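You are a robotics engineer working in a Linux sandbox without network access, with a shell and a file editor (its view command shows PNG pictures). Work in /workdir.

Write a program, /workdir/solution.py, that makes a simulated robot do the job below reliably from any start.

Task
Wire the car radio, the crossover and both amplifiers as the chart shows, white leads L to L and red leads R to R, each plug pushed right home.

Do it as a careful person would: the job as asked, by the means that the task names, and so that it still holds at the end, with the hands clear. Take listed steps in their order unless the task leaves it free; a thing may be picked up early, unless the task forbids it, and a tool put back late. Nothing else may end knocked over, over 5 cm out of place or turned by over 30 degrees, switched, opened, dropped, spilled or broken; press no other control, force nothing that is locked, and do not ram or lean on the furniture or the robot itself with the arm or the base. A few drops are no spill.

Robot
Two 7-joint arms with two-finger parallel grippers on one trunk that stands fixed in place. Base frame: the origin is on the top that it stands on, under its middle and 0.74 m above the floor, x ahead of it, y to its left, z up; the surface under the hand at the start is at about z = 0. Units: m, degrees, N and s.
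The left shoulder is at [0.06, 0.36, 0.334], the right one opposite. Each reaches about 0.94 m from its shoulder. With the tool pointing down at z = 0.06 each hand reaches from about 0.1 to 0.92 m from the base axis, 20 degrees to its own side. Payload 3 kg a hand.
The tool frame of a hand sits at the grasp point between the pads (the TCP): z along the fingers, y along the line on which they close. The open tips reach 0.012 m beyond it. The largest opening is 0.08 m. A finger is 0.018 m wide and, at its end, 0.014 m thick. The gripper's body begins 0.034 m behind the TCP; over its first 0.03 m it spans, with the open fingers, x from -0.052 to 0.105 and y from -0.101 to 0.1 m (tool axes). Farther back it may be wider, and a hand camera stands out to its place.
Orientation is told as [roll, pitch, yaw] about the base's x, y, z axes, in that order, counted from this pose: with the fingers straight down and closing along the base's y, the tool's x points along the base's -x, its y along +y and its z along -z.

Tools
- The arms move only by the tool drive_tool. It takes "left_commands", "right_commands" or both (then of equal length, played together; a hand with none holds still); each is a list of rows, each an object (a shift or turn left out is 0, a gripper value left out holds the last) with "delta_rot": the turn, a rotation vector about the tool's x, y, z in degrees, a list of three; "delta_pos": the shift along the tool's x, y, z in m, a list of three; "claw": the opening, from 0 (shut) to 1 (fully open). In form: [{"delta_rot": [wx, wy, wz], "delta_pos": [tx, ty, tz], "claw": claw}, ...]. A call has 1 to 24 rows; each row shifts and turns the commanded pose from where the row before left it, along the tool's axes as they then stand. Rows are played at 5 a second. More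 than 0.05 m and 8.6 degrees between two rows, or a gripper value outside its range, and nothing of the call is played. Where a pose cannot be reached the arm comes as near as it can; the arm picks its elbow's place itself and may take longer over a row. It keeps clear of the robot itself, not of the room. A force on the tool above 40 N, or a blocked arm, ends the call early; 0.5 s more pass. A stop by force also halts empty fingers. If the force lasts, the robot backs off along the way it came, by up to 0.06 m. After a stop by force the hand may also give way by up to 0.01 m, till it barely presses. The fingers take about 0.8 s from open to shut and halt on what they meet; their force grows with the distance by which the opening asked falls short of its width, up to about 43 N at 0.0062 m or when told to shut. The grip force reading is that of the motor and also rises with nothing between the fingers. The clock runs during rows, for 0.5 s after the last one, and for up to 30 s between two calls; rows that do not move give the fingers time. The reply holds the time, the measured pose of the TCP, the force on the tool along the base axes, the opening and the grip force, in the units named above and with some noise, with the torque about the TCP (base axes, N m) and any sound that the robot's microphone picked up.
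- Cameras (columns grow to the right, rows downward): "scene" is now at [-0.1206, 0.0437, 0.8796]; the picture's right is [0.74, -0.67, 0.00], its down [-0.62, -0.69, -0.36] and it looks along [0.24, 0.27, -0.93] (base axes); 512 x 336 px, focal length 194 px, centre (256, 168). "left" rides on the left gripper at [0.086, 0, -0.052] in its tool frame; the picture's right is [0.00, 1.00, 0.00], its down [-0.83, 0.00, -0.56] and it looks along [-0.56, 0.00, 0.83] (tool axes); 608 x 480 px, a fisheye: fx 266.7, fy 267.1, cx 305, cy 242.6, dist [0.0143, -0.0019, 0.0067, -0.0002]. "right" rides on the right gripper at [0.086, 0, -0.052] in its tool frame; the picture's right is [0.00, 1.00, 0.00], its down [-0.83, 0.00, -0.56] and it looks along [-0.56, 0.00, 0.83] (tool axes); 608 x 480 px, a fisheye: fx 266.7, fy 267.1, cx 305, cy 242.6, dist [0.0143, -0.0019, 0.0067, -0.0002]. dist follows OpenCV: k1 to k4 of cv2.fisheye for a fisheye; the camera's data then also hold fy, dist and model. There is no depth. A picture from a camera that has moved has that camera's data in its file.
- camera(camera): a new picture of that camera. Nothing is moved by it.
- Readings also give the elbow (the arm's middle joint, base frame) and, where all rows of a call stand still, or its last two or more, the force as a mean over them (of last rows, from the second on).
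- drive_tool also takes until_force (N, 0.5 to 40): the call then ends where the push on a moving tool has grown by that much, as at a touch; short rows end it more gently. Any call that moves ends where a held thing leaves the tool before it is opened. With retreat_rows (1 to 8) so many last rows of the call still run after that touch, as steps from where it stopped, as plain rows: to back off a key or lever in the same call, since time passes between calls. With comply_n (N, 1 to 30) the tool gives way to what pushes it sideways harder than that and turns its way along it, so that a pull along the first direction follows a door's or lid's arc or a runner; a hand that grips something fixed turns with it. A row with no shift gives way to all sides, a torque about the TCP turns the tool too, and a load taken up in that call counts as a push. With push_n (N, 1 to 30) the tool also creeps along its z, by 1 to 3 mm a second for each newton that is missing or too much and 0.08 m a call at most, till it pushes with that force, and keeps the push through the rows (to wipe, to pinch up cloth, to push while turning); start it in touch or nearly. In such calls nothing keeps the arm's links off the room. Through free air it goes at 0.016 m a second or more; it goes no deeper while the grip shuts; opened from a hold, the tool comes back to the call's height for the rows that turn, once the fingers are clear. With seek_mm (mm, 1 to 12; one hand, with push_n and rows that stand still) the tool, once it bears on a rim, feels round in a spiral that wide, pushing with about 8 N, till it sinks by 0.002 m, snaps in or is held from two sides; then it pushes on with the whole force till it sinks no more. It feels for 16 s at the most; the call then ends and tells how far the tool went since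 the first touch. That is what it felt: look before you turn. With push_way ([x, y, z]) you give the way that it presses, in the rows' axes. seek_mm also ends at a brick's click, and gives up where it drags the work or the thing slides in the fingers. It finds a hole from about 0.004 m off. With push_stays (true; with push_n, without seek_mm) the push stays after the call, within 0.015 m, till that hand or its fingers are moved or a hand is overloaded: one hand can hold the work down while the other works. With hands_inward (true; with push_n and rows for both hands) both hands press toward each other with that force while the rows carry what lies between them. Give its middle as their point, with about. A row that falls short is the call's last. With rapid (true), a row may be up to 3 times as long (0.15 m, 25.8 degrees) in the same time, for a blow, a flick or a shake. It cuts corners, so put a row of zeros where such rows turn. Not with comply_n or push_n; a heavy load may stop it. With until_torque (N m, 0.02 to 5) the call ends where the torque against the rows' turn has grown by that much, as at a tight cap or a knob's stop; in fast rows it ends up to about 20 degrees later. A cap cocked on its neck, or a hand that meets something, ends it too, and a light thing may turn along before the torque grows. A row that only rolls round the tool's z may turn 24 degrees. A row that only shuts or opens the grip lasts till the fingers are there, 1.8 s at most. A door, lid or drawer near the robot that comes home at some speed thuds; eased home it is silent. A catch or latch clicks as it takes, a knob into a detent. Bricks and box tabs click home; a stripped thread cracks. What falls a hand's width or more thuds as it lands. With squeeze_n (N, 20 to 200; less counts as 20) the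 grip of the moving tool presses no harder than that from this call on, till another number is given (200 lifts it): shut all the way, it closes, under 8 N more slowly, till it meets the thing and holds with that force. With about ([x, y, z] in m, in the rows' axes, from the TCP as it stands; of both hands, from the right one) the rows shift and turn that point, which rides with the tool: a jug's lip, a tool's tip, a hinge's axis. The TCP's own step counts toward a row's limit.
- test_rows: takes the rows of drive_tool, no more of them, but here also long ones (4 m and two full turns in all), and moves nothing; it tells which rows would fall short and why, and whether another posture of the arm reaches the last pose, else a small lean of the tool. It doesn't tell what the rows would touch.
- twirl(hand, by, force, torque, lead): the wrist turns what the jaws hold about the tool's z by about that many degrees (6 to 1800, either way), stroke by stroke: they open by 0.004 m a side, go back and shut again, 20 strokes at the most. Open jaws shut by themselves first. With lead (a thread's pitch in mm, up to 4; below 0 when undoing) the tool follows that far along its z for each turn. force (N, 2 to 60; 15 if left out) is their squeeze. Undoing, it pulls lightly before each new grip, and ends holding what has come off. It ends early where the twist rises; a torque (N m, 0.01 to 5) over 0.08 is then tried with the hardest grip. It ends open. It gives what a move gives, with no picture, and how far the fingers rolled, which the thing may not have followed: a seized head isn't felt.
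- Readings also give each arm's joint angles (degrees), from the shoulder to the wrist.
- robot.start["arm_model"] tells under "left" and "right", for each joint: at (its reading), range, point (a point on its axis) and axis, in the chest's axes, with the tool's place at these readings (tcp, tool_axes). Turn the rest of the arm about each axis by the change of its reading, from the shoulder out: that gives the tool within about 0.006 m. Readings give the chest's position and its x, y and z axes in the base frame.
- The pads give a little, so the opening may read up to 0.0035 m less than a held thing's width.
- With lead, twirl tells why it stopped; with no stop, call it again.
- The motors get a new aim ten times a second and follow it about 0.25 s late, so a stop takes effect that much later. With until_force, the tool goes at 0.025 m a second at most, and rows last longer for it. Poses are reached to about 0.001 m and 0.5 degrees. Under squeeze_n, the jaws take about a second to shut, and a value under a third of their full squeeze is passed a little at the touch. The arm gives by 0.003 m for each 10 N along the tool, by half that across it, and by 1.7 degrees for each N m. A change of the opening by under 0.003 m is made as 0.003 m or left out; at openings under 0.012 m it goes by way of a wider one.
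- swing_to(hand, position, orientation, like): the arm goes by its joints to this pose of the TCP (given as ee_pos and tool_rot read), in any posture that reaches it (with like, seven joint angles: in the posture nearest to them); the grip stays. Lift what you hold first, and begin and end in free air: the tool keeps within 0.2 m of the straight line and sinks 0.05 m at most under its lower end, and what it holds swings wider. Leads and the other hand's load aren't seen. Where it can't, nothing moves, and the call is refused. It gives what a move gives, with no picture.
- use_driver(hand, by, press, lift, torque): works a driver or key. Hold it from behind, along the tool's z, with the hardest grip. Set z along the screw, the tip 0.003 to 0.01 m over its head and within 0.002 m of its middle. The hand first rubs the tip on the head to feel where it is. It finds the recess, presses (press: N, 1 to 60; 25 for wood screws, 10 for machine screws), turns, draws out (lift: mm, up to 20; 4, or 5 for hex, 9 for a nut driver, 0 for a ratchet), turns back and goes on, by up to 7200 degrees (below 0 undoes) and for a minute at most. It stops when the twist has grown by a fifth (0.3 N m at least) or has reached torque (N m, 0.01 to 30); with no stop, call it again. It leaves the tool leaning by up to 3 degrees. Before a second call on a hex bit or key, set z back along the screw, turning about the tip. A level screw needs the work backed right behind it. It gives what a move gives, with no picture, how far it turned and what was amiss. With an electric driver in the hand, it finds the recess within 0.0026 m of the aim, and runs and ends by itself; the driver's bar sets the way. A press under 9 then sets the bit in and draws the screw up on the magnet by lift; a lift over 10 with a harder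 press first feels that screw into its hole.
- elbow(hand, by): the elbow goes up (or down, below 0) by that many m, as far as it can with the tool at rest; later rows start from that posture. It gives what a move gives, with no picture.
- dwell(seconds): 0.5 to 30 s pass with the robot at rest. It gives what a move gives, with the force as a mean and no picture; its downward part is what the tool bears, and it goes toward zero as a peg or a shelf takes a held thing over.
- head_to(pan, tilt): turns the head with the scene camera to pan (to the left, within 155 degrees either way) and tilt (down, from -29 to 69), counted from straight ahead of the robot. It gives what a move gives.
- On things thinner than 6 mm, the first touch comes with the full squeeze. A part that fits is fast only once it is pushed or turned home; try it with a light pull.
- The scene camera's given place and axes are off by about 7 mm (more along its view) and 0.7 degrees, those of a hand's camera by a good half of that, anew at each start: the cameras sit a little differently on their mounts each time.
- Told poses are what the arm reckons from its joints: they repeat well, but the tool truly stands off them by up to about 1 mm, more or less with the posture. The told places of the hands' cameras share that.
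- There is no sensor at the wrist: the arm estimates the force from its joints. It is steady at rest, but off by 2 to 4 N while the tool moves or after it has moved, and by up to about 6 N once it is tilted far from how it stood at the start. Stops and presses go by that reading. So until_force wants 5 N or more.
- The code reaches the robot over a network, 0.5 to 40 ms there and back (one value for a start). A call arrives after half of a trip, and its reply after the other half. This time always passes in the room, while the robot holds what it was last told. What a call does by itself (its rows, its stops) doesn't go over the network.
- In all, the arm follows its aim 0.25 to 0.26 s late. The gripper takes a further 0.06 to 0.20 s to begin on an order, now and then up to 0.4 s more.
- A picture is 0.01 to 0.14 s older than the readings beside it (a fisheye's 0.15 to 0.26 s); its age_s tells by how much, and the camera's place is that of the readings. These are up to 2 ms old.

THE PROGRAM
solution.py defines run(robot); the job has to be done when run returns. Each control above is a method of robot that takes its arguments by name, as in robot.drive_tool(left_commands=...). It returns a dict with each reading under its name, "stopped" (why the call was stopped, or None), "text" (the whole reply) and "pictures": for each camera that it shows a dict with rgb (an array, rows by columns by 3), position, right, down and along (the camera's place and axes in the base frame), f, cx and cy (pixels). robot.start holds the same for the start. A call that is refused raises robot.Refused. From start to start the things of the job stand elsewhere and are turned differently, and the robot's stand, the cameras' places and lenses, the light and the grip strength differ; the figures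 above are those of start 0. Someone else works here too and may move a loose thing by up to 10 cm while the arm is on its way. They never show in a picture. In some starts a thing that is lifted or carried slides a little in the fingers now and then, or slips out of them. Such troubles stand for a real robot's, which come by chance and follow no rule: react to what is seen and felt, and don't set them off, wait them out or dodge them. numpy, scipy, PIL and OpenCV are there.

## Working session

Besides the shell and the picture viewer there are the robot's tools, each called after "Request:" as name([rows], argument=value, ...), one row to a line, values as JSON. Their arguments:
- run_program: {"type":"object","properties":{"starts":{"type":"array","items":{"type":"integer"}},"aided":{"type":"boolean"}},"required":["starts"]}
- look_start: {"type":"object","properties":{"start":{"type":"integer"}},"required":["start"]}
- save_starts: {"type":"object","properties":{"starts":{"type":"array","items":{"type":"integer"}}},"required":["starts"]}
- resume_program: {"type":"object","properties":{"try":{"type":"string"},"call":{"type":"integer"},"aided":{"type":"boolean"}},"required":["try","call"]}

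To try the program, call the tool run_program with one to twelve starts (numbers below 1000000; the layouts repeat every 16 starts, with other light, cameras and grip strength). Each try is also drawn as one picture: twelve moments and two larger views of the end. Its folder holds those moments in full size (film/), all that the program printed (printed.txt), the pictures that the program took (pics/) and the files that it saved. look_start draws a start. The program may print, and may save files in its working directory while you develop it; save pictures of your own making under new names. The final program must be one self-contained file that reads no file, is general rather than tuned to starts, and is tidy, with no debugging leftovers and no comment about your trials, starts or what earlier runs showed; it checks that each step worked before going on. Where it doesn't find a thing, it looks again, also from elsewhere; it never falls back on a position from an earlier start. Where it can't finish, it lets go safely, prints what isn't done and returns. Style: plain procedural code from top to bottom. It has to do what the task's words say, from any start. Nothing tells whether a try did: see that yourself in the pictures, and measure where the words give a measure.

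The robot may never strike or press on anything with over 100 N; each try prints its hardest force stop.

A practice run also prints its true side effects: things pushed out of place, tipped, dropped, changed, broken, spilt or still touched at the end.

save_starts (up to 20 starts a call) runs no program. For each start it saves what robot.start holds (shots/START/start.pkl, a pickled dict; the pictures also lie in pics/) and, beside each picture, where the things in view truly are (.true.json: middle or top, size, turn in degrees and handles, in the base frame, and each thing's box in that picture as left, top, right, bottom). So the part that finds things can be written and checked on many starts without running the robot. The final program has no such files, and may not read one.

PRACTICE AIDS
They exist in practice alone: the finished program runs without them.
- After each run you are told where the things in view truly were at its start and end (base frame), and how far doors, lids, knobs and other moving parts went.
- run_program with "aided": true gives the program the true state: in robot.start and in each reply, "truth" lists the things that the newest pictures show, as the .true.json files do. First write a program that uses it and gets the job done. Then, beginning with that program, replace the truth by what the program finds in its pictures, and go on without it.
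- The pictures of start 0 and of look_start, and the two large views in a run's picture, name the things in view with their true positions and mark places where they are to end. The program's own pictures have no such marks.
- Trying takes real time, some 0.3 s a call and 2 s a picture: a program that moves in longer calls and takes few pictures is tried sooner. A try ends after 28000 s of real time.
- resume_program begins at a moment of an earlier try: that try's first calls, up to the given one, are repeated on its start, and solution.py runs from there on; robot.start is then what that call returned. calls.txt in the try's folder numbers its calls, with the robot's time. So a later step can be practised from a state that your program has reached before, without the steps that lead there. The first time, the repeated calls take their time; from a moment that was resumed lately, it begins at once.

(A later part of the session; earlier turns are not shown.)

```bash
cd /workdir; cat src/50_leads.py src/60_looking.py
```

```text
# ---------------------------------------------------------------- maps of the table

def ramp(values, low, high):
    return np.clip((values - low) / (high - low), 0.0, 1.0)


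def table_view(picture, corner, extent):
    """A map of the table, a millimetre to the pixel, of what looks white, red or golden against it."""
    rows = int(1000 * min(extent[0], front_line() + 0.012 - corner[0]))
    grid = level_grid(corner, (rows, int(1000 * extent[1])), 0.001, PLUG_RADIUS)
    rgb = np.clip(sample(picture, grid), 0, 255)
    bare = rgb[:int(1000 * (front_line() - 0.003 - corner[0]))].astype(np.uint8)
    table = cv2.medianBlur(np.pad(bare, ((0, 40), (0, 0), (0, 0)), mode="reflect"), 45)[:rows]
    red, green, blue = np.moveaxis(np.log((cv2.GaussianBlur(rgb, (0, 0), 0.7) + 5.0) / (np.float32(table) + 5.0)), -1, 0)
    seen = rgb.max(axis=-1) > 4
    sight = np.float32(picture["position"]) - grid
    for shoulder in SHOULDER.values():
        towards = np.float32(shoulder) - grid[..., :2]
        share = np.clip((towards * sight[..., :2]).sum(-1) / ((sight[..., :2] ** 2).sum(-1) + 1e-9), 0.0, 1.0)
        seen &= np.linalg.norm(towards - share[..., None] * sight[..., :2], axis=-1) > 0.085
    seen &= (grid[..., 0] < front_line()) | (table.max(axis=-1) > 25)
    maps = {"red": ramp(red - green, 0.28, 0.6),
            "white": ramp(green + 0.6 * np.minimum(red - green, 0.2), 0.16, 0.52) * ramp(green - blue, 0.2, 0.05),
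            "gold": ramp(green - blue, 0.08, 0.28) * ramp(red, 0.05, 0.3),
            "weight": (0.3 / np.linalg.norm(sight, axis=-1)) ** 3}
    view = {name: values * seen for name, values in maps.items()}
    view["clutter"] = np.minimum(view["red"] + view["white"] + view["gold"], 1.0)
    view.update(corner=np.asarray(corner), camera=picture["position"], picture=picture)
    return view


def read_map(image, corner, points):
    """The values of a map at these points."""
    cells = ((points[..., :2] - corner) * 1000.0).astype(np.float32)
    rows = cells.reshape(-1, cells.shape[-2], 2)
    return cv2.remap(image, rows[..., 1], rows[..., 0], cv2.INTER_LINEAR).reshape(cells.shape[:-1])


def look_up(view, layer, points):
    """What one of the view's maps shows along the lines of sight through these points in the room."""
    camera = view["camera"]
    return read_map(view[layer], view["corner"], camera + (points - camera) * (camera[2] - PLUG_RADIUS) / (camera[2] - points[..., 2:]))


def level_map(views, layer, height):
    """A map of how far all views agree that there is something of this layer at this height."""
    total, weight = 0.02, 0.05
    for view in views:
        scale = (view["camera"][2] - PLUG_RADIUS) / (view["camera"][2] - height)
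        row, column = (view["camera"][:2] - view["corner"]) * 1000.0 * (1.0 - scale)
        values, weights = (cv2.warpAffine(view[name], np.array([[scale, 0, column], [0, scale, row]]), view[name].shape[::-1],
                                          flags=cv2.INTER_LINEAR | cv2.WARP_INVERSE_MAP) for name in (layer, "weight"))
        total, weight = total + values * weights, weight + weights
    return total / weight


def drawn(views, lines, width):
    """A map with these lines on it."""
    image = np.zeros(views[0]["clutter"].shape, np.uint8)
    cells = [np.round((line[:, :2] - views[0]["corner"]) * 1000).astype(np.int32)[:, ::-1].copy() for line in lines]
    return cv2.polylines(image, cells, False, 1, width)


def distance_map(taken):
    return np.minimum(cv2.distanceTransform(1 - taken, cv2.DIST_L2, 3) / 1000.0, 1.0)


def patch(spots, ahead, aside):
    """For each spot the points that lie so many millimetres ahead of it and beside it."""
    ahead, aside = (0.001 * values.ravel() for values in np.meshgrid(ahead, aside))
    forward = unit_vector(spots[:, 3])[:, None]
    points = np.repeat(spots[:, None, :3], len(ahead), axis=1)
    points[..., :2] += forward * ahead[:, None] + forward[..., ::-1] * [-1, 1] * aside[:, None]
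    return points


# ---------------------------------------------------------------- finding the plugs

def plug_score(view, colour, spots):
    """How much each spot looks like the middle of a plug's body: about 1 for a plain one."""
    def mean(layer, ahead, aside):
        return look_up(view, layer, patch(spots, ahead, aside)).mean(axis=1)

    along = (-10.5, -7, -3.5, 0, 3.5, 7, 10.5)
    return (mean(colour, along, (-4.5, -2, 2, 4.5)) - 0.5 * mean(colour, along, (-8.5, 8.5))
            - 0.5 * mean(colour, (14, 17, 21, 25), (-4.5, -2, 2, 4.5)) - 0.3 * mean(colour, (-15, -18), (-6, 6))
            + 0.3 * mean(colour, (-15, -19, -23), (-1, 1)) + 0.6 * mean("gold", (13.5, 15.5, 18, 21), (-2.5, 0, 2.5))
            - 0.3)


def cord_score(view, colour, spots):
    """How much each spot looks like the middle of a piece of cord: about 1 for a plain one."""
    along = np.arange(-12, 13, 3)
    return (look_up(view, colour, patch(spots, along, (-1.5, 0, 1.5))).mean(axis=1)
            - 0.5 * look_up(view, colour, patch(spots, along, (-4.5, 4.5))).mean(axis=1))


def joint_score(views, colour, spots, score=plug_score):
    """The score over all views, in which the near ones count most."""
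    weights = [look_up(view, "weight", spots[:, None, :3])[:, 0] for view in views]
    return sum(weight * score(view, colour, spots) for view, weight in zip(views, weights)) / (sum(weights) + 0.01)


def all_ways_round(places, height):
    """Spots at these places and this height, turned every way."""
    yaws = np.arange(0.0, 360.0, 12.0)
    return np.column_stack([np.repeat(places, len(yaws), axis=0), np.full(len(yaws) * len(places), height), np.tile(yaws, len(places))])


def in_parts(score, spots):
    """The scores of any number of spots, worked out a few thousand at a time."""
    return np.concatenate([np.zeros(0)] + [score(spots[first:first + 4000]) for first in range(0, len(spots), 4000)])


def gap_to_bases(places):
    return np.min([np.linalg.norm(places[..., :2] - base, axis=-1) for base in SHOULDER.values()], axis=0) - 0.1


def settled(views, colour, spot, rise):
    """The spot close to this one that looks most like a plug, and its score."""
    steps = np.array(list(itertools.product(range(-2, 3), range(-2, 3), (-rise, 0.0, rise) if rise else (0.0,), range(-2, 3))))
    for size in (1.0, 0.4):
        near = spot + size * steps * [0.0007, 0.0007, 1.0, 3.0]
        scores = joint_score(views, colour, near)
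        spot = near[scores.argmax()]
    return spot, scores.max()


def same_plug(spots, spot):
    """Whether the spots lie on the plug at this spot."""
    offset = spots[..., :2] - spot[:2]
    return ((np.abs(offset @ unit_vector(spot[3])) < 0.022) & (np.abs(offset @ unit_vector(spot[3] + 90.0)) < 0.009)
            & (np.abs(spots[..., 2] - spot[2]) < 0.014))


def plugs_in_view(view, colour):
    """The spots at which one view shows a plug, taken to lie on the table."""
    thick = np.argwhere(cv2.GaussianBlur(view[colour], (0, 0), 3.5)[::2, ::2] > 0.62) * 0.002 + view["corner"]
    spots = all_ways_round(thick, PLUG_RADIUS)
    scores = in_parts(lambda part: plug_score(view, colour, part), spots)
    found = []
    while scores.max(initial=0.0) > 0.35:
        found.append(spots[scores.argmax()])
        scores[same_plug(spots, found[-1])] = 0.0
    return found


def on_sight_line(view, spot, heights):
    """The spots at these heights that the view shows in the same place as this one."""
    shares = (view["camera"][2] - heights) / (view["camera"][2] - spot[2])
    return np.column_stack([view["camera"] + shares[:, None] * (spot[:3] - view["camera"]), np.full(len(heights), spot[3])])


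def standing_spot(socket):
    """The spot of a plug that is home in this socket."""
    place, yaw = socket_place(socket)
    return np.array([*(place[:2] - BODY_TO_MOUTH * unit_vector(yaw)), place[2], yaw])


def is_plausible(views, spot, score):
    """Whether a loose plug can be at this spot. A faint one above the table has to show its gold, or it is a crossing of cords."""
    if spot[0] > front_line() - 0.002 and spot[2] < 0.05 or gap_to_bases(spot) < 0.0:
        return False
    gold = np.mean([look_up(view, "gold", patch(spot[None], (13.5, 15.5, 18, 21), (-2.5, 0, 2.5))) for view in views])
    return score > (0.33 if spot[2] < 0.02 or gold > 0.02 else 0.65)


def loose_plugs(views, colour):
    """The spots of the plugs of this colour that are not in a socket, the plainest first."""
    found = []
    heights = np.arange(PLUG_RADIUS, 0.065, 0.002)
    for view in views:
        for spot in plugs_in_view(view, colour):
            if abs(spot[1] - view["camera"][1]) < 0.40:
                line = on_sight_line(view, spot, heights)
                found.append(settled(views, colour, line[(joint_score(views, colour, line) - 3.0 * heights).argmax()], 0.002))
    standing = [standing_spot(socket) for socket in S["plugged"] if socket[1] == colour]
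    plugs = list(standing)
    for spot, score in sorted(found, key=lambda item: -item[1]):
        if not any(same_plug(spot, other) for other in plugs) and is_plausible(views, spot, score):
            plugs.append(spot)
    return plugs[len(standing):6]


def front_offset(picture, socket):
    """How many millimetres beyond its known place the picture shows the top edge of the front over this socket."""
    unit, (place, yaw) = UNITS[unit_of(socket)], socket_place(socket)
    along, spot = np.arange(-6.0, 6.0, 0.25), np.array([[*place[:2], unit["size"][2], yaw]])
    strips = sample(picture, patch(spot, along, np.linspace(-36, 36, 17)).reshape(17, -1, 3)) @ unit["tint"]
    return along[8 + np.correlate(np.median(strips, axis=0), [-1.0] * 8 + [1.0] * 8).argmax()]


def seat_gap(views, socket):
    """How far the plug in this socket stands out beyond home, or None if there is none in it."""
    spot, colour = standing_spot(socket), socket[1]
    body = patch(spot[None], range(-14, -1, 2), (-4, -2, 2, 4))
    weights = [look_up(view, "weight", body).mean() for view in views]
    filled = [np.mean([look_up(view, layer, body) for layer in (colour, "clutter")]) for view in views]
    if np.dot(filled, weights) < 0.55 * sum(weights):
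        return None
    along, edges = np.arange(-4.0, 20.0, 0.25), 0.0
    for view, weight in zip(views, weights):
        points = patch(spot[None], along + front_offset(view["picture"], socket), (-3, -1, 1, 3))
        strip = sample(view["picture"], points.reshape(4, -1, 3)).mean(axis=0)
        signal = strip[:, 0] - strip[:, 1] if colour == "red" else strip[:, 2]
        edges = edges + weight ** 2 * np.correlate(signal, [1.0] * 12 + [-1.0] * 12) / (np.median(signal[:40]) + 5.0)
    return 0.001 * (13.5 - along[12 + edges.argmax()])


# ---------------------------------------------------------------- tracing the cords

def cord_costs(views, colour):
    """For every height a map of what it costs a cord of this colour to run through a place."""
    other = COLOURS[colour == COLOURS[0]]
    views = [dict(view, likely=cv2.GaussianBlur(np.maximum(view[colour], 0.55 * view[other]), (0, 0), 1.0)) for view in views]
    costs = np.empty((len(CORD_HEIGHTS), *views[0][colour].shape), np.float16)
    for level, height in enumerate(CORD_HEIGHTS):
        costs[level] = 2.0 * ramp(level_map(views, "likely", height), 0.8, 0.0) ** 1.5 + 2.0 * height
    costs[:, [0, -1]] = costs[:, :, [0, -1]] = 2.0
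    return costs


def follow_cord(costs, corner, start):
    """Beam search along a cord: for every step the likeliest ends, their costs and their parents."""
    turns, rises = (values.ravel() for values in np.meshgrid([0.0, 3, -3, 7, -7, 12, -12, 20, -20, 34, -34], [0, -1, 1]))
    level_step = CORD_HEIGHTS[1] - CORD_HEIGHTS[0]
    strides = np.sqrt(CORD_STEP ** 2 - (0.7 * rises * level_step) ** 2)
    ends, totals, bends, steps = start[None], np.zeros(1), np.zeros(1), []
    for _ in range(int(1.15 * CORD_LENGTH / CORD_STEP)):
        yaws = ends[:, 3:] + turns
        grown = np.column_stack([(ends[:, None, :2] + strides[:, None] * unit_vector(yaws)).reshape(-1, 2),
                                 np.clip(ends[:, 2:3] + rises * level_step, CORD_HEIGHTS[0], CORD_HEIGHTS[-1]).ravel(), yaws.ravel()])
        cells = np.rint((grown[:, [2, 0, 1]] - [CORD_HEIGHTS[0], *corner]) / [level_step, 0.001, 0.001]).astype(int)
        seen = costs.ravel()[np.ravel_multi_index(cells.T, costs.shape, mode="clip")]
        sums = seen + (totals[:, None] + 0.12 * (turns / 15) ** 2 + 0.25 * ((turns - bends[:, None]) / 10) ** 2 + 0.1 * np.abs(rises)).ravel()
        order = np.argsort(sums)[:3000]
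        kept = order[np.sort(np.unique(np.floor(grown[order] / [0.003, 0.002, 0.005, 9.0]) @ [1e8, 1e5, 1e3, 1.0], return_index=True)[1])[:500]]
        ends, totals, bends = grown[kept], sums[kept], turns[kept % len(turns)]
        steps.append((ends, totals, kept // len(turns)))
    return steps


def cord_path(steps, last, index):
    path = []
    for ends, _, parents in steps[last::-1]:
        path.append(ends[index])
        index = parents[index]
    return np.array(path[::-1])


def plain_part(steps):
    """As much of a followed cord as is plain to see."""
    plain = [step for step, (_, totals, _) in enumerate(steps[:int(CORD_LENGTH / CORD_STEP)]) if totals[0] < 6 + 0.35 * step]
    return cord_path(steps, max(plain, default=0), 0)


def cord_start(spot):
    """Where the cord leaves the plug at this spot, and its heading there."""
    return np.array([*(spot[:2] - 0.018 * unit_vector(spot[3])), spot[2], spot[3] + 180.0])


def cord_links(costs, corner, ends):
    """For pairs of these numbered ends the likeliest cord between them, as (cost, path from the first to the second).

    Each end is also given as much of its cord as is plain to see.
    """
    links = {}
    for first, end in ends.items():
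        steps = follow_cord(costs, corner, cord_start(end["spot"]))
        end["cord"] = plain_part(steps)
        for second, other in ends.items():
            goal = cord_start(other["spot"])
            for step in range(int(0.8 * CORD_LENGTH / CORD_STEP), len(steps) * (second != first)):
                tips, totals, _ = steps[step]
                sums = (totals + (((tips[:, :3] - goal[:3]) / [0.004, 0.004, 0.008]) ** 2).sum(axis=1)
                        + (wrap(tips[:, 3] - goal[3] + 180.0) / 20) ** 2 + (((step + 1) * CORD_STEP - CORD_LENGTH) / 0.012) ** 2)
                if sums.min() < links.get((first, second), (LOST_CORD,))[0]:
                    path = cord_path(steps, step, sums.argmin())
                    links[first, second] = sums.min(), path
                    links[second, first] = sums.min(), path[::-1] + [0.0, 0.0, 0.0, 180.0]
    return links


def line_of(end):
    """The line from the tip of this end's plug on along its cord."""
    return np.vstack([patch(end["spot"][None], (25, 0), (0,))[0], end["cord"][:, :3]])


def stray_end(views, colour, costs, ends):
    """For a lead that shows no plug: a stand-in for an end, on a cord that belongs to none of these ends, or None."""
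    corner = views[0]["corner"]
    apart = distance_map(drawn(views, [line_of(end) for end in ends], 1)) > 0.03
    places = np.argwhere(((level_map(views, colour, RADIUS["cord"]) > 0.6) & apart)[::2, ::2]) * 0.002 + corner
    spots = all_ways_round(places[(places[:, 0] < front_line() - 0.02) & (gap_to_bases(places) > 0.015)], RADIUS["cord"])
    scores = in_parts(lambda part: joint_score(views, colour, part, cord_score), spots)
    if scores.max(initial=0.0) < 0.5:
        return None
    cord = max((plain_part(follow_cord(costs, corner, spots[scores.argmax()] + [0.0, 0.0, 0.0, turn])) for turn in (0.0, 180.0)), key=len)
    return {"spot": cord[0] - [0.0, 0.0, 0.0, 180.0], "socket": None, "stand-in": True, "cord": cord[:44]}


def is_seen(end):
    return end is not None and "stand-in" not in end


def pairings(items):
    if not items:
        yield []
    for k in range(1, len(items)):
        for rest in pairings(items[1:k] + items[k + 1:]):
            yield [(items[0], items[k])] + rest


def partner_of(socket):
    return next((link[link[0] == socket[0]], socket[1]) for link in CHART if socket[0] in link)


def unlikeness(first, second):
    """What speaks against two ends being of one lead, apart from the cords."""
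    cost = 0.0
    for end, other in ((first, second), (second, first)):
        if end and end["socket"]:
            partner = partner_of(end["socket"])
            if (other and other["socket"]) != (partner if partner in S["plugged"] else None):
                cost += 40.0
    if first and second:
        now = np.array([first["spot"][:2], second["spot"][:2]])
        if any(np.abs(now - before).max() < 0.008 or np.abs(now[::-1] - before).max() < 0.008 for before in S["pairs seen"]):
            cost -= 20.0
    return cost


def ranked_pairings(ends, links):
    """All ways to pair the six ends, each with its cost, the best first."""
    return sorted((sum(links.get(pair, (LOST_CORD,))[0] + unlikeness(ends.get(pair[0]), ends.get(pair[1])) for pair in pairs), pairs)
                  for pairs in pairings(list(range(6))))


def trace_leads(views):
    """The leads, each with its two ends. An end has a spot, a cord and perhaps a socket; it is None if it was not seen.

    Cords that are not plain are traced a second time, with the plain ones taken off the map.
    """
    leads, corner = [], views[0]["corner"]
    for colour in COLOURS:
        ends = [{"spot": standing_spot(socket), "socket": socket} for socket in S["plugged"] if socket[1] == colour]
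        ends = dict(enumerate(ends + [{"spot": spot, "socket": None} for spot in loose_plugs(views, colour)]))
        costs = cord_costs(views, colour)
        links = cord_links(costs, corner, ends)
        plain = [pair for pair in ranked_pairings(ends, links)[0][1] if links.get(pair, (LOST_CORD,))[0] < PLAIN_CORD]
        if 0 < len(plain) < 3:
            np.maximum(costs, drawn(views, [links[pair][1] for pair in plain], 7), out=costs)
            second_try = cord_links(costs, corner, {key: end for key, end in ends.items() if key not in sum(plain, ())})
            links.update({pair: link for pair, link in second_try.items() if link[0] < links.get(pair, (LOST_CORD,))[0]})
        ranked = ranked_pairings(ends, links)
        for first, second in ranked[0][1]:
            for pair in ((first, second), (second, first)):
                if pair in links:
                    ends[pair[0]]["cord"] = links[pair][1]
            if first not in ends:
                ends[first] = stray_end(views, colour, costs, list(filter(None, ends.values())))
            rival = min(cost for cost, pairs in ranked if (first, second) not in pairs)
            leads.append({"colour": colour, "ends": (ends.get(first), ends.get(second)), "margin": rival - ranked[0][0],
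                          "cost": links.get((first, second), (LOST_CORD,))[0]})
    return leads


# ---------------------------------------------------------------- looking round

def lookout(hand, y, height=0.26):
    return make_pose(hand, [0.35, y, height], 0.0, 20.0)


def swing(hand, pose, like):
    """Go to the pose by the joints, in the posture nearest to these angles; True if the hand arrived."""
    try:
        keep(S["robot"].swing_to(hand=hand, position=pose[:3].tolist(), orientation=wrap(pose[3:]).tolist(), like=like))
    except S["robot"].Refused:
        return False
    return np.linalg.norm(pose_of(hand)[:3] - pose[:3]) < 0.01


def go_aloft(hand, goal):
    """Lift the empty hand clear, also of its own arm, and swing it to a high pose, with the elbow in line and so away from the wall."""
    here = pose_of(hand)
    if here[2] < 0.16:
        clear = in_the_open(hand, raised(here, 0.19))
        clear[0] = max(clear[0], SHOULDER[hand][0] + np.sqrt(max(0.36 ** 2 - (clear[1] - SHOULDER[hand][1]) ** 2, 0.0)))
        move(hand, [raised(here, max(here[2], HOVER_HEIGHT)), in_the_open(hand, raised(here, 0.15)), clear])
    turn = -SIDE[hand] * heading_of(goal[:2] - SHOULDER[hand])
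    if not swing(hand, goal, [turn, -15.0, 0.0, 140.0, 0.0, 60.0, turn]):
        move(hand, route(hand, pose_of(hand), goal))


def station(hand):
    """The y at which a hand waits and looks while the other one works."""
    return S["units"]["crossover"][1] + {"left": 0.22, "right": -0.34}[hand]


def make_room(hand, reach):
    """Take the other hand out of the way of this one, which is to go as far as these y."""
    other = OTHER[hand]
    side, middle = SIDE[other], S["units"]["crossover"][1]
    needed = min(max(side * y for y in reach) + 0.40, side * middle + {"left": 0.40, "right": 0.85}[other])
    if side * pose_of(other)[1] < needed - 0.02:
        go_aloft(other, lookout(other, side * needed))


def find_units():
    """Find the four units from above; True if all were found."""
    pictures = []
    for shift, height in ((0.0, 0.26), (-0.14, 0.30), (0.08, 0.22)):
        goals = {"left": 0.33 + shift, "right": -0.17 + shift}
        for hand in sorted(HANDS, key=lambda hand: SIDE[hand] * (pose_of(hand)[1] - goals[hand])):
            go_aloft(hand, lookout(hand, goals[hand], height))
        pictures += [photograph(hand) for hand in HANDS]
        middle = find_top("crossover", pictures, (0.3, -0.4), (0.35, 1.1))
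        if middle is not None:
            units = {unit: find_top(unit, pictures, middle[:2] - [0.05, 0.65], (0.27, 1.1)) for unit in UNITS}
            if all(place is not None for place in units.values()):
                S["units"].update(units)
                return True
    return False


def measure_sockets():
    """Look at the sockets from close by with both hands; True if every unit was measured."""
    pictures = []
    for back, height in ((0.03, 0.10), (0.05, 0.115), (0.015, 0.125)):
        x, y = S["units"]["crossover"][:2]
        for hand, stops in (("right", ((-0.12, -25), (-0.28, 25), (-0.40, -20))), ("left", ((-0.06, 25), (0.12, -25), (0.22, 20)))):
            make_room(hand, [y + offset for offset, _ in stops])
            for offset, yaw in stops:
                if move(hand, [make_pose(hand, [x - back, y + offset, height], yaw)]):
                    pictures.append(photograph(hand))
            go_aloft(hand, lookout(hand, station(hand)))
        adjust(ring_sightings(pictures, 0.039))
        rings = adjust(ring_sightings(pictures, 0.0))
        pairs = [socket[0] for _, socket, _ in rings]
        cameras = [picture["camera"] for picture, _, _ in rings]
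        if all(pairs.count(pair) >= 2 for link in CHART for pair in link) and all(cameras.count(hand) >= 8 for hand in HANDS):
            return True
    return False


def survey(shift):
    """Four views that cover the table in front of the units, taken this far to the left of their usual places."""
    middle, views = S["units"]["crossover"][1] - 0.06, []
    corner, extent = (0.03, edge_line()), (0.4, wall_line() - edge_line())
    first = min(HANDS, key=lambda hand: abs(pose_of(hand)[1] - middle))
    second = OTHER[first]
    behind = make_pose(first, [0.22, min(middle + shift, 0.12), 0.26], 0.0, 10.0)
    make_room(first, [middle + shift, behind[1]])
    for hand, pose in ((first, behind), (first, lookout(first, middle + shift)),
                       (first, lookout(first, station(first) + shift)), (second, lookout(second, station(second) + shift))):
        go_aloft(hand, pose)
        views.append(table_view(photograph(hand), corner, extent))
    return views
```

```bash
cd /workdir; cat src/70_planning.py
```

```text
# ---------------------------------------------------------------- what is in the way

def is_anchored(lead):
    return any(end and end["socket"] for end in lead["ends"])


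def outline_of(lead):
    """The lead's traced lines. Of a doubtful trace from a socket only the beginning counts."""
    length = 18 if is_anchored(lead) and lead["cost"] > TRUSTED_CORD else None
    return [line_of(end)[:length] for end in lead["ends"] if end]


def map_obstacles(views, leads):
    """Give each lead maps of what a finger could come down on, and of how far away the other leads are."""
    lines = [line for lead in leads for line in outline_of(lead)]
    lifted = [line[k:k + 2] for line in lines for k in range(len(line) - 1) if line[k, 2] > RAISED - 0.003]
    clutter = np.maximum(ramp(level_map(views, "clutter", 0.007), 0.45, 0.8), drawn(views, lifted, 4)).astype(np.float32)
    for lead in leads:
        others = [other for other in leads if other is not lead]
        lead.update({"corner": views[0]["corner"], "clutter": clutter})
        for name, group in (("to others", others), ("to anchored", filter(is_anchored, others))):
            lead[name] = distance_map(drawn(views, [line for other in group for line in outline_of(other)], 1))
        unexplained = (clutter > 0.6) & (drawn(views, outline_of(lead), 19) == 0)
        lead["room"] = np.minimum(lead["to others"], distance_map(unexplained.astype(np.uint8)))


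def around(lead, name, points):
    return read_map(lead[name], lead["corner"], points)


def gap_to_standing(points):
    """How far each of these points lies, seen from above, from the nearest plug that stands in a socket."""
    gaps = np.ones(points.shape[:-1])
    for socket in S["plugged"]:
        offset = points - socket_place(socket)[0]
        gaps = np.minimum(gaps, np.hypot(np.minimum(offset[..., 0] + 0.04, 0.0), offset[..., 1]) - PLUG_RADIUS)
    return gaps


def hand_outline(opening):
    """Points on the fingers and on the underside of the hand, in the tool's axes."""
    fingers = [(x, side * (opening / 2 + thick), z) for x in (-0.009, 0.009) for side in (-1, 1)
               for thick, z in ((0.014, 0.012), (0.023, -0.018), (0.029, -0.034))]
    body = [(side * x, y, z) for side in (-1, 1) for x, z in ((0.022, -0.034), (0.031, -0.044))
            for y in np.linspace(-0.101, 0.101, 15)]
    return np.array(fingers + body + [(x, y, -0.045) for x in (0.06, 0.105) for y in (-0.03, 0.03)])


def hand_clearance(poses, opening):
    """How far the hand stays from the head's post, the arms' bases, the wall and the units at each pose."""
    points = poses[:, None, :3] + hand_outline(opening) @ np.swapaxes(axes_of(poses), 1, 2)
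    gaps = [np.linalg.norm(points[..., :2] - centre, axis=-1) - radius
            for centre, radius in ((HEAD_POST, 0.078), (SHOULDER["left"], 0.10), (SHOULDER["right"], 0.10))]
    gaps.append(wall_line() - points[..., 1])
    for unit, (x, y, _) in S["units"].items():
        _, width, height = UNITS[unit]["size"]
        gaps.append(np.max([x - 0.002 - points[..., 0], np.abs(points[..., 1] - y) - width / 2 - 0.025,
                            points[..., 2] - height], axis=0))
    return np.min(gaps, axis=(0, 2))


def reach_margin(hand, poses):
    """How far inside the arm's comfortable reach each pose lies, judged by the wrist's place and turn."""
    along, flange = axes_of(poses)[..., 2], flange_of(poses)
    from_shoulder = flange - [*SHOULDER[hand], SHOULDER_HEIGHT]
    outward = from_shoulder * [1.0, 1.0, 0.0]
    outward -= (outward * along).sum(axis=1, keepdims=True) * along
    wrist = from_shoulder - 0.088 * outward / np.linalg.norm(outward, axis=1, keepdims=True)
    return np.min([0.708 - np.linalg.norm(wrist, axis=1), np.linalg.norm(wrist[:, :2], axis=1) - 0.205,
                   np.linalg.norm(flange[:, :2] - SHOULDER[OTHER[hand]], axis=1) - 0.188,
                   (155.0 - np.abs(poses[:, 5] - wrist_middle(hand, poses))) / 500.0,
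                   wall_line() - 0.09 - np.maximum(poses[:, 1], flange[:, 1])], axis=0)


# ---------------------------------------------------------------- choosing a grip

def grip_poses(kind, spot, styles):
    """The poses that grip at this spot, with the fingers just off the table at the least, and how far below the TCP they hold.

    A style is the shift along the plug or cord, the turn from its heading, the pitch and the roll.
    """
    shift, turn, pitch, roll = styles.T
    poses = np.column_stack([spot[:2] + shift[:, None] * unit_vector(spot[3]), np.zeros(len(styles)), roll, pitch, spot[3] + turn])
    downward = -axes_of(poses)[:, 2]
    poses[:, 2] = np.maximum(np.abs(downward) @ [0.009, OPENING[kind] / 2 + 0.014, 0.012] + TABLE_CLEARANCE[kind], spot[2] + 0.005)
    below = (poses[:, 2] - spot[2]) / downward[:, 2]
    poses[:, :2] -= below[:, None] * axes_of(poses)[:, :2, 2]
    return poses, below


def grounded(kind, spot):
    """The spot, set on the table unless it is plainly above it."""
    return np.array([*spot[:2], spot[2] - 0.002 if spot[2] > RAISED else RADIUS[kind], spot[3]])


def grip_styles(kind):
    """The styles of grip that are tried, and what speaks against each."""
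    if kind == "plug":
        choices = ((0.0, -0.004), (0, 10, -10, 20, -20), (0, -9, 12, 24), (0, 2.5, -2.5, 5, -5, 8, -8))
    else:
        choices = ((0.0,), (0, 15, -15, 30, -30), (0, -9, 12, 24), (0,))
    styles = np.array(list(itertools.product(*choices)), float)
    costs = np.abs(styles) @ [40.0, 0.02, 0.04, 0.08]
    return np.vstack([styles, styles * [1, 1, -1, 1] + [0, 180, 0, 0]]), np.concatenate([costs, costs + 0.15])


def grips_at(lead, kind, spot):
    """The best grips on a plug or a cord at this spot: for each hand and each way round, an upright and a leaning one."""
    spot = grounded(kind, spot)
    styles, costs = grip_styles(kind)
    poses, below = grip_poses(kind, spot, styles)
    middles = poses[:, [0, 1, 2, 5]]
    aside = np.arange(1.0, 500 * OPENING[kind] + 16.0, 2.0)
    under_fingers = patch(middles, np.arange(-10.0, 11.0, 2.0), np.concatenate([aside, -aside]))
    foreign = np.abs((under_fingers[..., :2] - spot[:2]) @ unit_vector(spot[3] + 90.0)) > RADIUS[kind] + 0.0045
    clutter = 4.0 * (around(lead, "clutter", under_fingers) * foreign).sum(axis=1)
    widest = 500 * OPENING[kind] + 21.0
    usable = ((clutter < 45) & (hand_clearance(poses, OPENING[kind]) > 0.002) & ((below < 0.0112) | (kind == "cord"))
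              & (gap_to_standing(patch(middles, (-9, 0, 9), np.linspace(-widest, widest, 9))).min(axis=1) > 0.001))
    lifted = patch(spot[None], range(-30, 27, 4) if kind == "plug" else range(-16, 17, 4), (0,))
    mistakable = kind == "cord" and lead["cost"] > PLAIN_CORD and around(lead, "to anchored", lifted).min() < 0.005
    usable &= gap_to_standing(lifted).min() > 0.004 and spot[0] < front_line() + 0.012 and not mistakable
    costs = (costs + 0.03 * clutter + 0.6 * ramp(around(lead, "to others", lifted).min(), 0.012, 0.005)
             + 3.0 * ramp(around(lead, "to anchored", lifted).min(), 0.014, 0.006) + 0.8 * (spot[2] > PLUG_RADIUS))
    reverse, upright = styles[:, 1] > 90, (np.abs(styles[:, 2]) < 15) & (kind == "plug")
    grips = []
    for hand in HANDS:
        poses[:, 5] = wrist_middle(hand, poses) + wrap(poses[:, 5] - wrist_middle(hand, poses))
        margin = reach_margin(hand, poses)
        totals = costs + ramp(margin, 0.03, 0.0) * 0.3
        for failed_hand, pose, weight in S["failures"]:
            alike = (np.linalg.norm(poses[:, :2] - pose[:2], axis=1) < 0.015) & (failed_hand in (hand, None))
            totals = totals + alike * weight * (1.0 + (np.abs(wrap(poses[:, 3:] - pose[3:])).max(axis=1) < 8))
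        for group in (upright & reverse, upright & ~reverse, ~upright & reverse, ~upright & ~reverse):
            allowed = np.flatnonzero(usable & group & (margin > 0) & (totals < 8.0))
            if len(allowed):
                best = allowed[totals[allowed].argmin()]
                grips.append({"hand": hand, "kind": kind, "spot": spot, "style": styles[best], "cost": totals[best],
                              "pose": poses[best].copy(), "upright": upright[best], "reverse": reverse[best], "behind": 0.0})
    return grips


# ---------------------------------------------------------------- choosing what to do next

def socket_pose(hand, socket, hold, gap):
    """The pose that holds the plug in line with the socket, with its tip this far from the mouth.

    The hold tells where the plug lies in the tool's axes, whether it points backward, and the pitch at which it is level.
    """
    mouth, yaw = socket_place(socket)
    pose = make_pose(hand, mouth, yaw + 180.0 * hold["reverse"], hold["pitch"])
    pose[:3] -= (BODY_TO_TIP + gap) * np.array([*unit_vector(yaw), 0.0]) + axes_of(pose) @ hold["place"]
    return pose


def home_pose(hand, socket, reverse, pitch=0.0):
    """The pose at which a plug in a plain grip is home in the socket, or None if the hand cannot get there."""
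    hold = {"place": np.array([0.0, 0.0, 0.0065]), "reverse": reverse, "pitch": pitch}
    pose = socket_pose(hand, socket, hold, BODY_TO_MOUTH - BODY_TO_TIP)
    return pose if min(reach_margin(hand, pose[None])[0], hand_clearance(pose[None], OPENING["plug"])[0]) > 0.002 else None


def finished_loop(socket):
    """The line along which a lead will lie once it joins this socket to its partner."""
    first, second = socket_place(socket)[0], socket_place(partner_of(socket))[0]
    angles = np.linspace(0.0, np.pi, 60)[:, None]
    depth = 0.29 - 0.375 * np.linalg.norm(second - first)
    return (first + second) / 2 + np.cos(angles) * (first - second) / 2 - np.sin(angles) * [depth, 0.0, 0.0]


def cover(line, spots):
    """How badly a cord along this line would cover plugs at these spots: from 0 to 2."""
    distances = np.linalg.norm(spots[:, None, :2] - line[:, :2], axis=-1).min(axis=1)
    return ramp(distances, 0.05, 0.02) * (1.0 + ramp(front_line() - spots[:, 0], 0.13, 0.07))


def turns_for(lead, sockets):
    """How far to turn each end on the way to its socket, so that no loop is left in the cord."""
    turns = [wrap(-end["spot"][3]) if end else 0.0 for end in lead["ends"]]
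    if lead["cost"] < LOST_CORD:
        first, second = lead["ends"]
        headings = np.concatenate([[first["spot"][3] + 180.0], first["cord"][:, 3], [second["spot"][3]]])
        wanted = 180.0 * np.sign(socket_place(sockets[0])[0][1] - socket_place(sockets[1])[0][1])
        spare = 360.0 * np.round((wrap(np.diff(headings)).sum() - turns[0] + turns[1] - wanted) / 360.0)
        if second["socket"] or (not first["socket"] and abs(turns[0] + spare) < abs(turns[1] - spare)):
            turns[0] += spare
        else:
            turns[1] -= spare
    return turns


def plugging_plans(job):
    """The ways to take the job's plug straight to its socket."""
    plans = []
    for grip in job["end"]["grips"] if job["end"] else ():
        hand, pose = grip["hand"], grip["pose"]
        home = home_pose(hand, job["socket"], grip["reverse"], pose[4]) if grip["upright"] else None
        if home is not None:
            goal = home - [0.02, 0, 0, 0, 0, 0]
            cost = (grip["cost"] + 3.0 * (abs(goal[5] - pose[5] - job["turn"]) > 180) + 0.5 * abs(goal[1] - SHOULDER[hand][1])
                    + 0.5 * S["misses"].count((hand, job["socket"])))
            plans.append({"job": job, "grip": grip, "above": raised(goal, HOVER_HEIGHT), "goal": goal, "cost": cost, "plugs in": True})
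    return plans


def detour(leads, lead, sockets):
    """How much farther the free leads of a colour must be carried in all if this one goes to these sockets."""
    def y_of(places):
        return np.mean([place[1] for place in places])

    free = [other for other in leads if other["colour"] == lead["colour"] and not is_anchored(other) and any(other["ends"])]
    links = [link for link in CHART if not any((pair, lead["colour"]) in S["plugged"] for pair in link)]
    totals = {True: [], False: []}
    for order in itertools.permutations(links):
        total = sum((y_of([end["spot"] for end in other["ends"] if end]) - y_of([socket_place((pair, "red"))[0] for pair in link])) ** 2
                    for other, link in zip(free, order))
        totals[any(other is lead and sockets[0][0] in link for other, link in zip(free, order))].append(total)
    return min(totals[True], default=0.0) - min(totals[True] + totals[False])


def harm_to(lead, course):
    """How badly the lead's loose plugs would be covered by the other lead of this course."""
    return sum(cover(course["loop"], end["spot"][None])[0] for end in lead["ends"] if end and not end["socket"])


def courses(leads):
    """The ways to wire one more lead, the best first. Each has a job for every end that is not yet in its socket.

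    A lead that is begun is finished first. Of the others, those come first that would be covered rather than cover.
    """
    found = []
    for lead, link, way in itertools.product(leads, CHART, (1, -1)):
        ends, sockets = lead["ends"], [(pair, lead["colour"]) for pair in link[::way]]
        jobs = [{"lead": lead, "end": end, "other": other, "socket": socket, "turn": turn}
                for end, other, socket, turn in zip(ends, ends[::-1], sockets, turns_for(lead, sockets)) if socket not in S["plugged"]]
        if not (jobs and any(ends) and all((end and end["socket"]) == (socket if socket in S["plugged"] else None)
                                           for end, socket in zip(ends, sockets))):
            continue
        for job in jobs:
            job["plans"] = plugging_plans(job)
            job["effort"] = min([plan["cost"] for plan in job["plans"]] + [4.0])
        cost = sum(0.2 * job["effort"] + 0.008 * abs(job["turn"]) for job in jobs) + 0.01 * lead["cost"]
        if not is_anchored(lead):
            cost += 30.0 + 60.0 * detour(leads, lead, sockets)
        found.append({"lead": lead, "jobs": jobs, "cost": cost, "loop": finished_loop(sockets[0])})
    found.sort(key=lambda course: course["cost"])
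    best = [next((course for course in found if course["lead"] is lead), None) for lead in leads]
    for course in found:
        course["rivals"] = [other for other in best if other and other["lead"] is not course["lead"]]
        course["cost"] += sum(harm_to(other["lead"], course) - harm_to(course["lead"], other) for other in course["rivals"])
    return sorted(found, key=lambda course: course["cost"])


def spot_badness(job, spots, turns, keep_off):
    """How far each spot is from one where the job's plug is easily taken and turned to its socket; 0 at best."""
    reach = np.full(len(spots), -1.0)
    for hand, reverse in itertools.product(HANDS, (False, True)):
        goal = home_pose(hand, job["socket"], reverse)
        if goal is not None:
            poses = np.column_stack([spots[:, :2], np.tile([0.0125, 0.0, 0.0], (len(spots), 1)), goal[5] - turns])
            reach = np.maximum(reach, reach_margin(hand, poses))
    corners = patch(spots, (-30, 30), (-100, -50, 0, 50, 100))[..., :2]
    robot = np.min([np.linalg.norm(corners - centre, axis=-1).min(axis=1) for centre in (HEAD_POST, *SHOULDER.values())], axis=0)
    room = around(job["lead"], "room", patch(spots, (-24, -12, 0, 12, 22), (-14, 0, 14))).min(axis=1)
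    far = np.linalg.norm(spots[:, :2] - socket_place(partner_of(job["socket"]))[0][:2], axis=1)
    badness = (np.maximum(0.03 - reach, 0.0) / 0.04 + np.maximum(0.125 - robot, 0.0) / 0.03 + 1.5 * ramp(room, 0.025, 0.0)
               + np.maximum(corners[..., 0].max(axis=1) + 0.012 - front_line(), 0.0) / 0.06
               + 1.5 * ramp(spots[:, 0], front_line() - 0.07, front_line()) + 0.5 * ramp(far, 0.32, 0.42) + 0.002 * np.abs(turns))
    return badness + sum(cover(line, spots) for line in keep_off)


def trailing(spots, slack, starts, goals):
    """Where plugs end that trail on this length of cord while the hand goes from the starts to the goals."""
    spots = np.array(np.broadcast_to(spots, (len(goals), 4)))
    for share in np.linspace(0.0, 1.0, 8):
        offset = spots[:, :2] - (starts + share * (goals - starts))[:, :2]
        pull = np.maximum(np.linalg.norm(offset, axis=1) - slack, 0.0)
        spots[:, :2] -= pull[:, None] * unit_vector(heading_of(offset))
        spots[:, 3] += wrap(heading_of(offset) - spots[:, 3]) * (1.0 - np.exp(-pull / 0.03))
    return spots


def leash(job, grip):
    """The point at which the job's lead is held by a socket and how far the grip may go from it, or None."""
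    if job["other"] and job["other"]["socket"]:
        return cord_start(job["other"]["spot"])[:3], CORD_LENGTH - grip["behind"] - 0.035
    return None


def best_shift(job, fellow, grip, spot, keep_off):
    """Where to take this grip so that the plug at this spot comes to lie well: a list of one plan, or of none.

    A plug that is taken by its cord is lifted till it hangs free, set on the table and laid over by a sloping move.
    """
    hand, pose, behind = grip["hand"], grip["pose"], grip["behind"]
    heading = spot[3] + (behind > 0) * wrap(heading_of(spot[:2] - grip["spot"][:2]) - spot[3])
    x, y, turn = np.array(list(itertools.product(np.arange(0.14, 0.345, 0.02), spot[1] + np.arange(-0.30, 0.31, 0.02), range(-150, 151, 30)))).T
    spots = np.column_stack([x, y, np.full(len(x), PLUG_RADIUS), heading + turn])
    height = max(behind + 0.045, HOVER_HEIGHT)
    aboves, goals = (np.column_stack([spots[:, :2] - back * unit_vector(spots[:, 3]), np.tile([z, 0.0, pose[4]], (len(x), 1)), pose[5] + turn])
                     for back, z in ((min(behind, 0.03), height), (0.95 * behind, SET_DOWN_HEIGHT[grip["kind"]])))
    usable = (np.minimum(reach_margin(hand, goals), reach_margin(hand, aboves)) > 0.005) & (goals[:, 0] > 0.10)
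    usable &= np.linalg.norm(spots[:, :2] - spot[:2], axis=1) + np.abs(spots[:, 3] - spot[3]) / 2000 > 0.025
    usable &= np.minimum(spots[:, 1], goals[:, 1]) > edge_line() + 0.16
    tether = leash(job, grip)
    if tether:
        usable &= np.linalg.norm(goals[:, :3] - tether[0], axis=1) < tether[1]
    for poses in (goals, aboves):
        usable[usable] = hand_clearance(poses[usable], OPENING["plug"]) > 0.004 if usable.any() else False
    spots, aboves, goals, turn = spots[usable], aboves[usable], goals[usable], turn[usable]
    if len(goals) == 0:
        return []
    costs = (spot_badness(job, spots, job["turn"] + spot[3] - spots[:, 3], keep_off) + 2.0 * np.linalg.norm(spots[:, :2] - spot[:2], axis=1)
             + 0.002 * np.abs(turn) + 0.3 * ramp(around(job["lead"], "room", goals[:, None, :2])[:, 0], 0.025, 0.0))
    if tether:
        costs += 15.0 * np.maximum(np.linalg.norm(aboves[:, :3] - tether[0], axis=1) - tether[1], 0.0)
    elif job["other"]:
        before, rest = job["other"]["spot"], CORD_LENGTH + 0.036 - behind
        after = trailing(trailing(before, np.sqrt(max(rest ** 2 - height ** 2, 0.0)), pose, aboves), 0.95 * rest, aboves, goals)
        costs += ramp(np.linalg.norm(after[:, :2] - spots[:, :2], axis=1), 0.055, 0.03)
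        if fellow:
            both = np.vstack([before, after])
            badness = spot_badness(fellow, both, wrap(-both[:, 3]), keep_off)
            costs += 0.7 * (badness[1:] - min(badness[0], 1.0))
    best = costs.argmin()
    cost = 1.0 + grip["cost"] + costs[best] + 0.5 * S["shifts"].count(job["socket"])
    return [{"job": job, "grip": grip, "above": aboves[best], "goal": goals[best], "cost": cost, "plugs in": False, "expect": spots[best]}]


def shifting_plans(course, job, keep_off=()):
    """The ways to bring the job's end of a lead into the open: by its plug, by its cord or by the lead's other plug."""
    if job["end"]:
        spot, cord, grips = job["end"]["spot"], job["end"]["cord"] + [0.0, 0.0, 0.0, 180.0], list(job["end"]["grips"])
    else:
        spot, cord, grips = job["other"]["cord"][-1], job["other"]["cord"][::-1], []
    first = 0.023 + (0.0 if is_seen(job["end"]) else max(CORD_LENGTH - len(cord) * CORD_STEP, 0.0))
    farther = [(grip, first + k * CORD_STEP) for k in range(3, min(len(cord), 76), 2) for grip in grips_at(job["lead"], "cord", cord[k])]
    farther += [(grip, CORD_LENGTH + 0.036) for grip in (job["other"] or {}).get("grips", ())]
    grips += [dict(grip, cost=grip["cost"] + 0.3 + 3.0 * behind + 0.4 * ramp(behind, 0.08, 0.04), behind=behind) for grip, behind in farther]
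    fellow = next((other for other in course["jobs"] if other is not job), None)
    chosen = []
    for grip in sorted(grips, key=lambda grip: grip["cost"]):
        if not any((other["hand"], other["reverse"]) == (grip["hand"], grip["reverse"])
                   and abs(other["behind"] - grip["behind"]) < 0.035 for other in chosen):
            chosen.append(grip)
    return [plan for grip in chosen[:14] for plan in best_shift(job, fellow, grip, spot, keep_off)]


def clearing_plans(course):
    """The ways to take other plugs from close to the fronts, where this course's lead would cover them."""
    return [dict(plan, clears=True) for other in course["rivals"] for job in other["jobs"]
            if job["end"] and cover(course["loop"], job["end"]["spot"][None])[0] > 1.15
            for plan in shifting_plans(other, job, [course["loop"]]) if plan["cost"] < 5.0]


def plans_for(course):
    """What could be done next on this course, the best first."""
    jobs, plans = course["jobs"], []
    for job in jobs:
        rest = [other for other in jobs if other is not job]
        line = np.linspace(socket_place(job["socket"])[0], socket_place(job["socket"])[0] - [0.11, 0.0, 0.0], 12)
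        after = sum(2.0 * max(other["effort"] - 1.5, 0.0) for other in rest)
        after += sum(cover(line, other["end"]["spot"][None])[0] + ramp(np.linalg.norm(other["end"]["spot"][:2] - line[0, :2]), 0.34, 0.44)
                     for other in rest if other["end"])
        plans += [dict(plan, cost=plan["cost"] + after) for plan in job["plans"]]
    if min([plan["cost"] for plan in plans], default=9.0) > 1.8:
        for job in jobs:
            if job["effort"] > 1.5 or all(other["effort"] <= 1.5 for other in jobs):
                plans += shifting_plans(course, job)
    plans.sort(key=lambda plan: plan["cost"])
    if plans and plans[0]["plugs in"] and not is_anchored(course["lead"]) and S["clearings"] < 8:
        return sorted(clearing_plans(course), key=lambda plan: plan["cost"])[:3] + plans
    return plans
```

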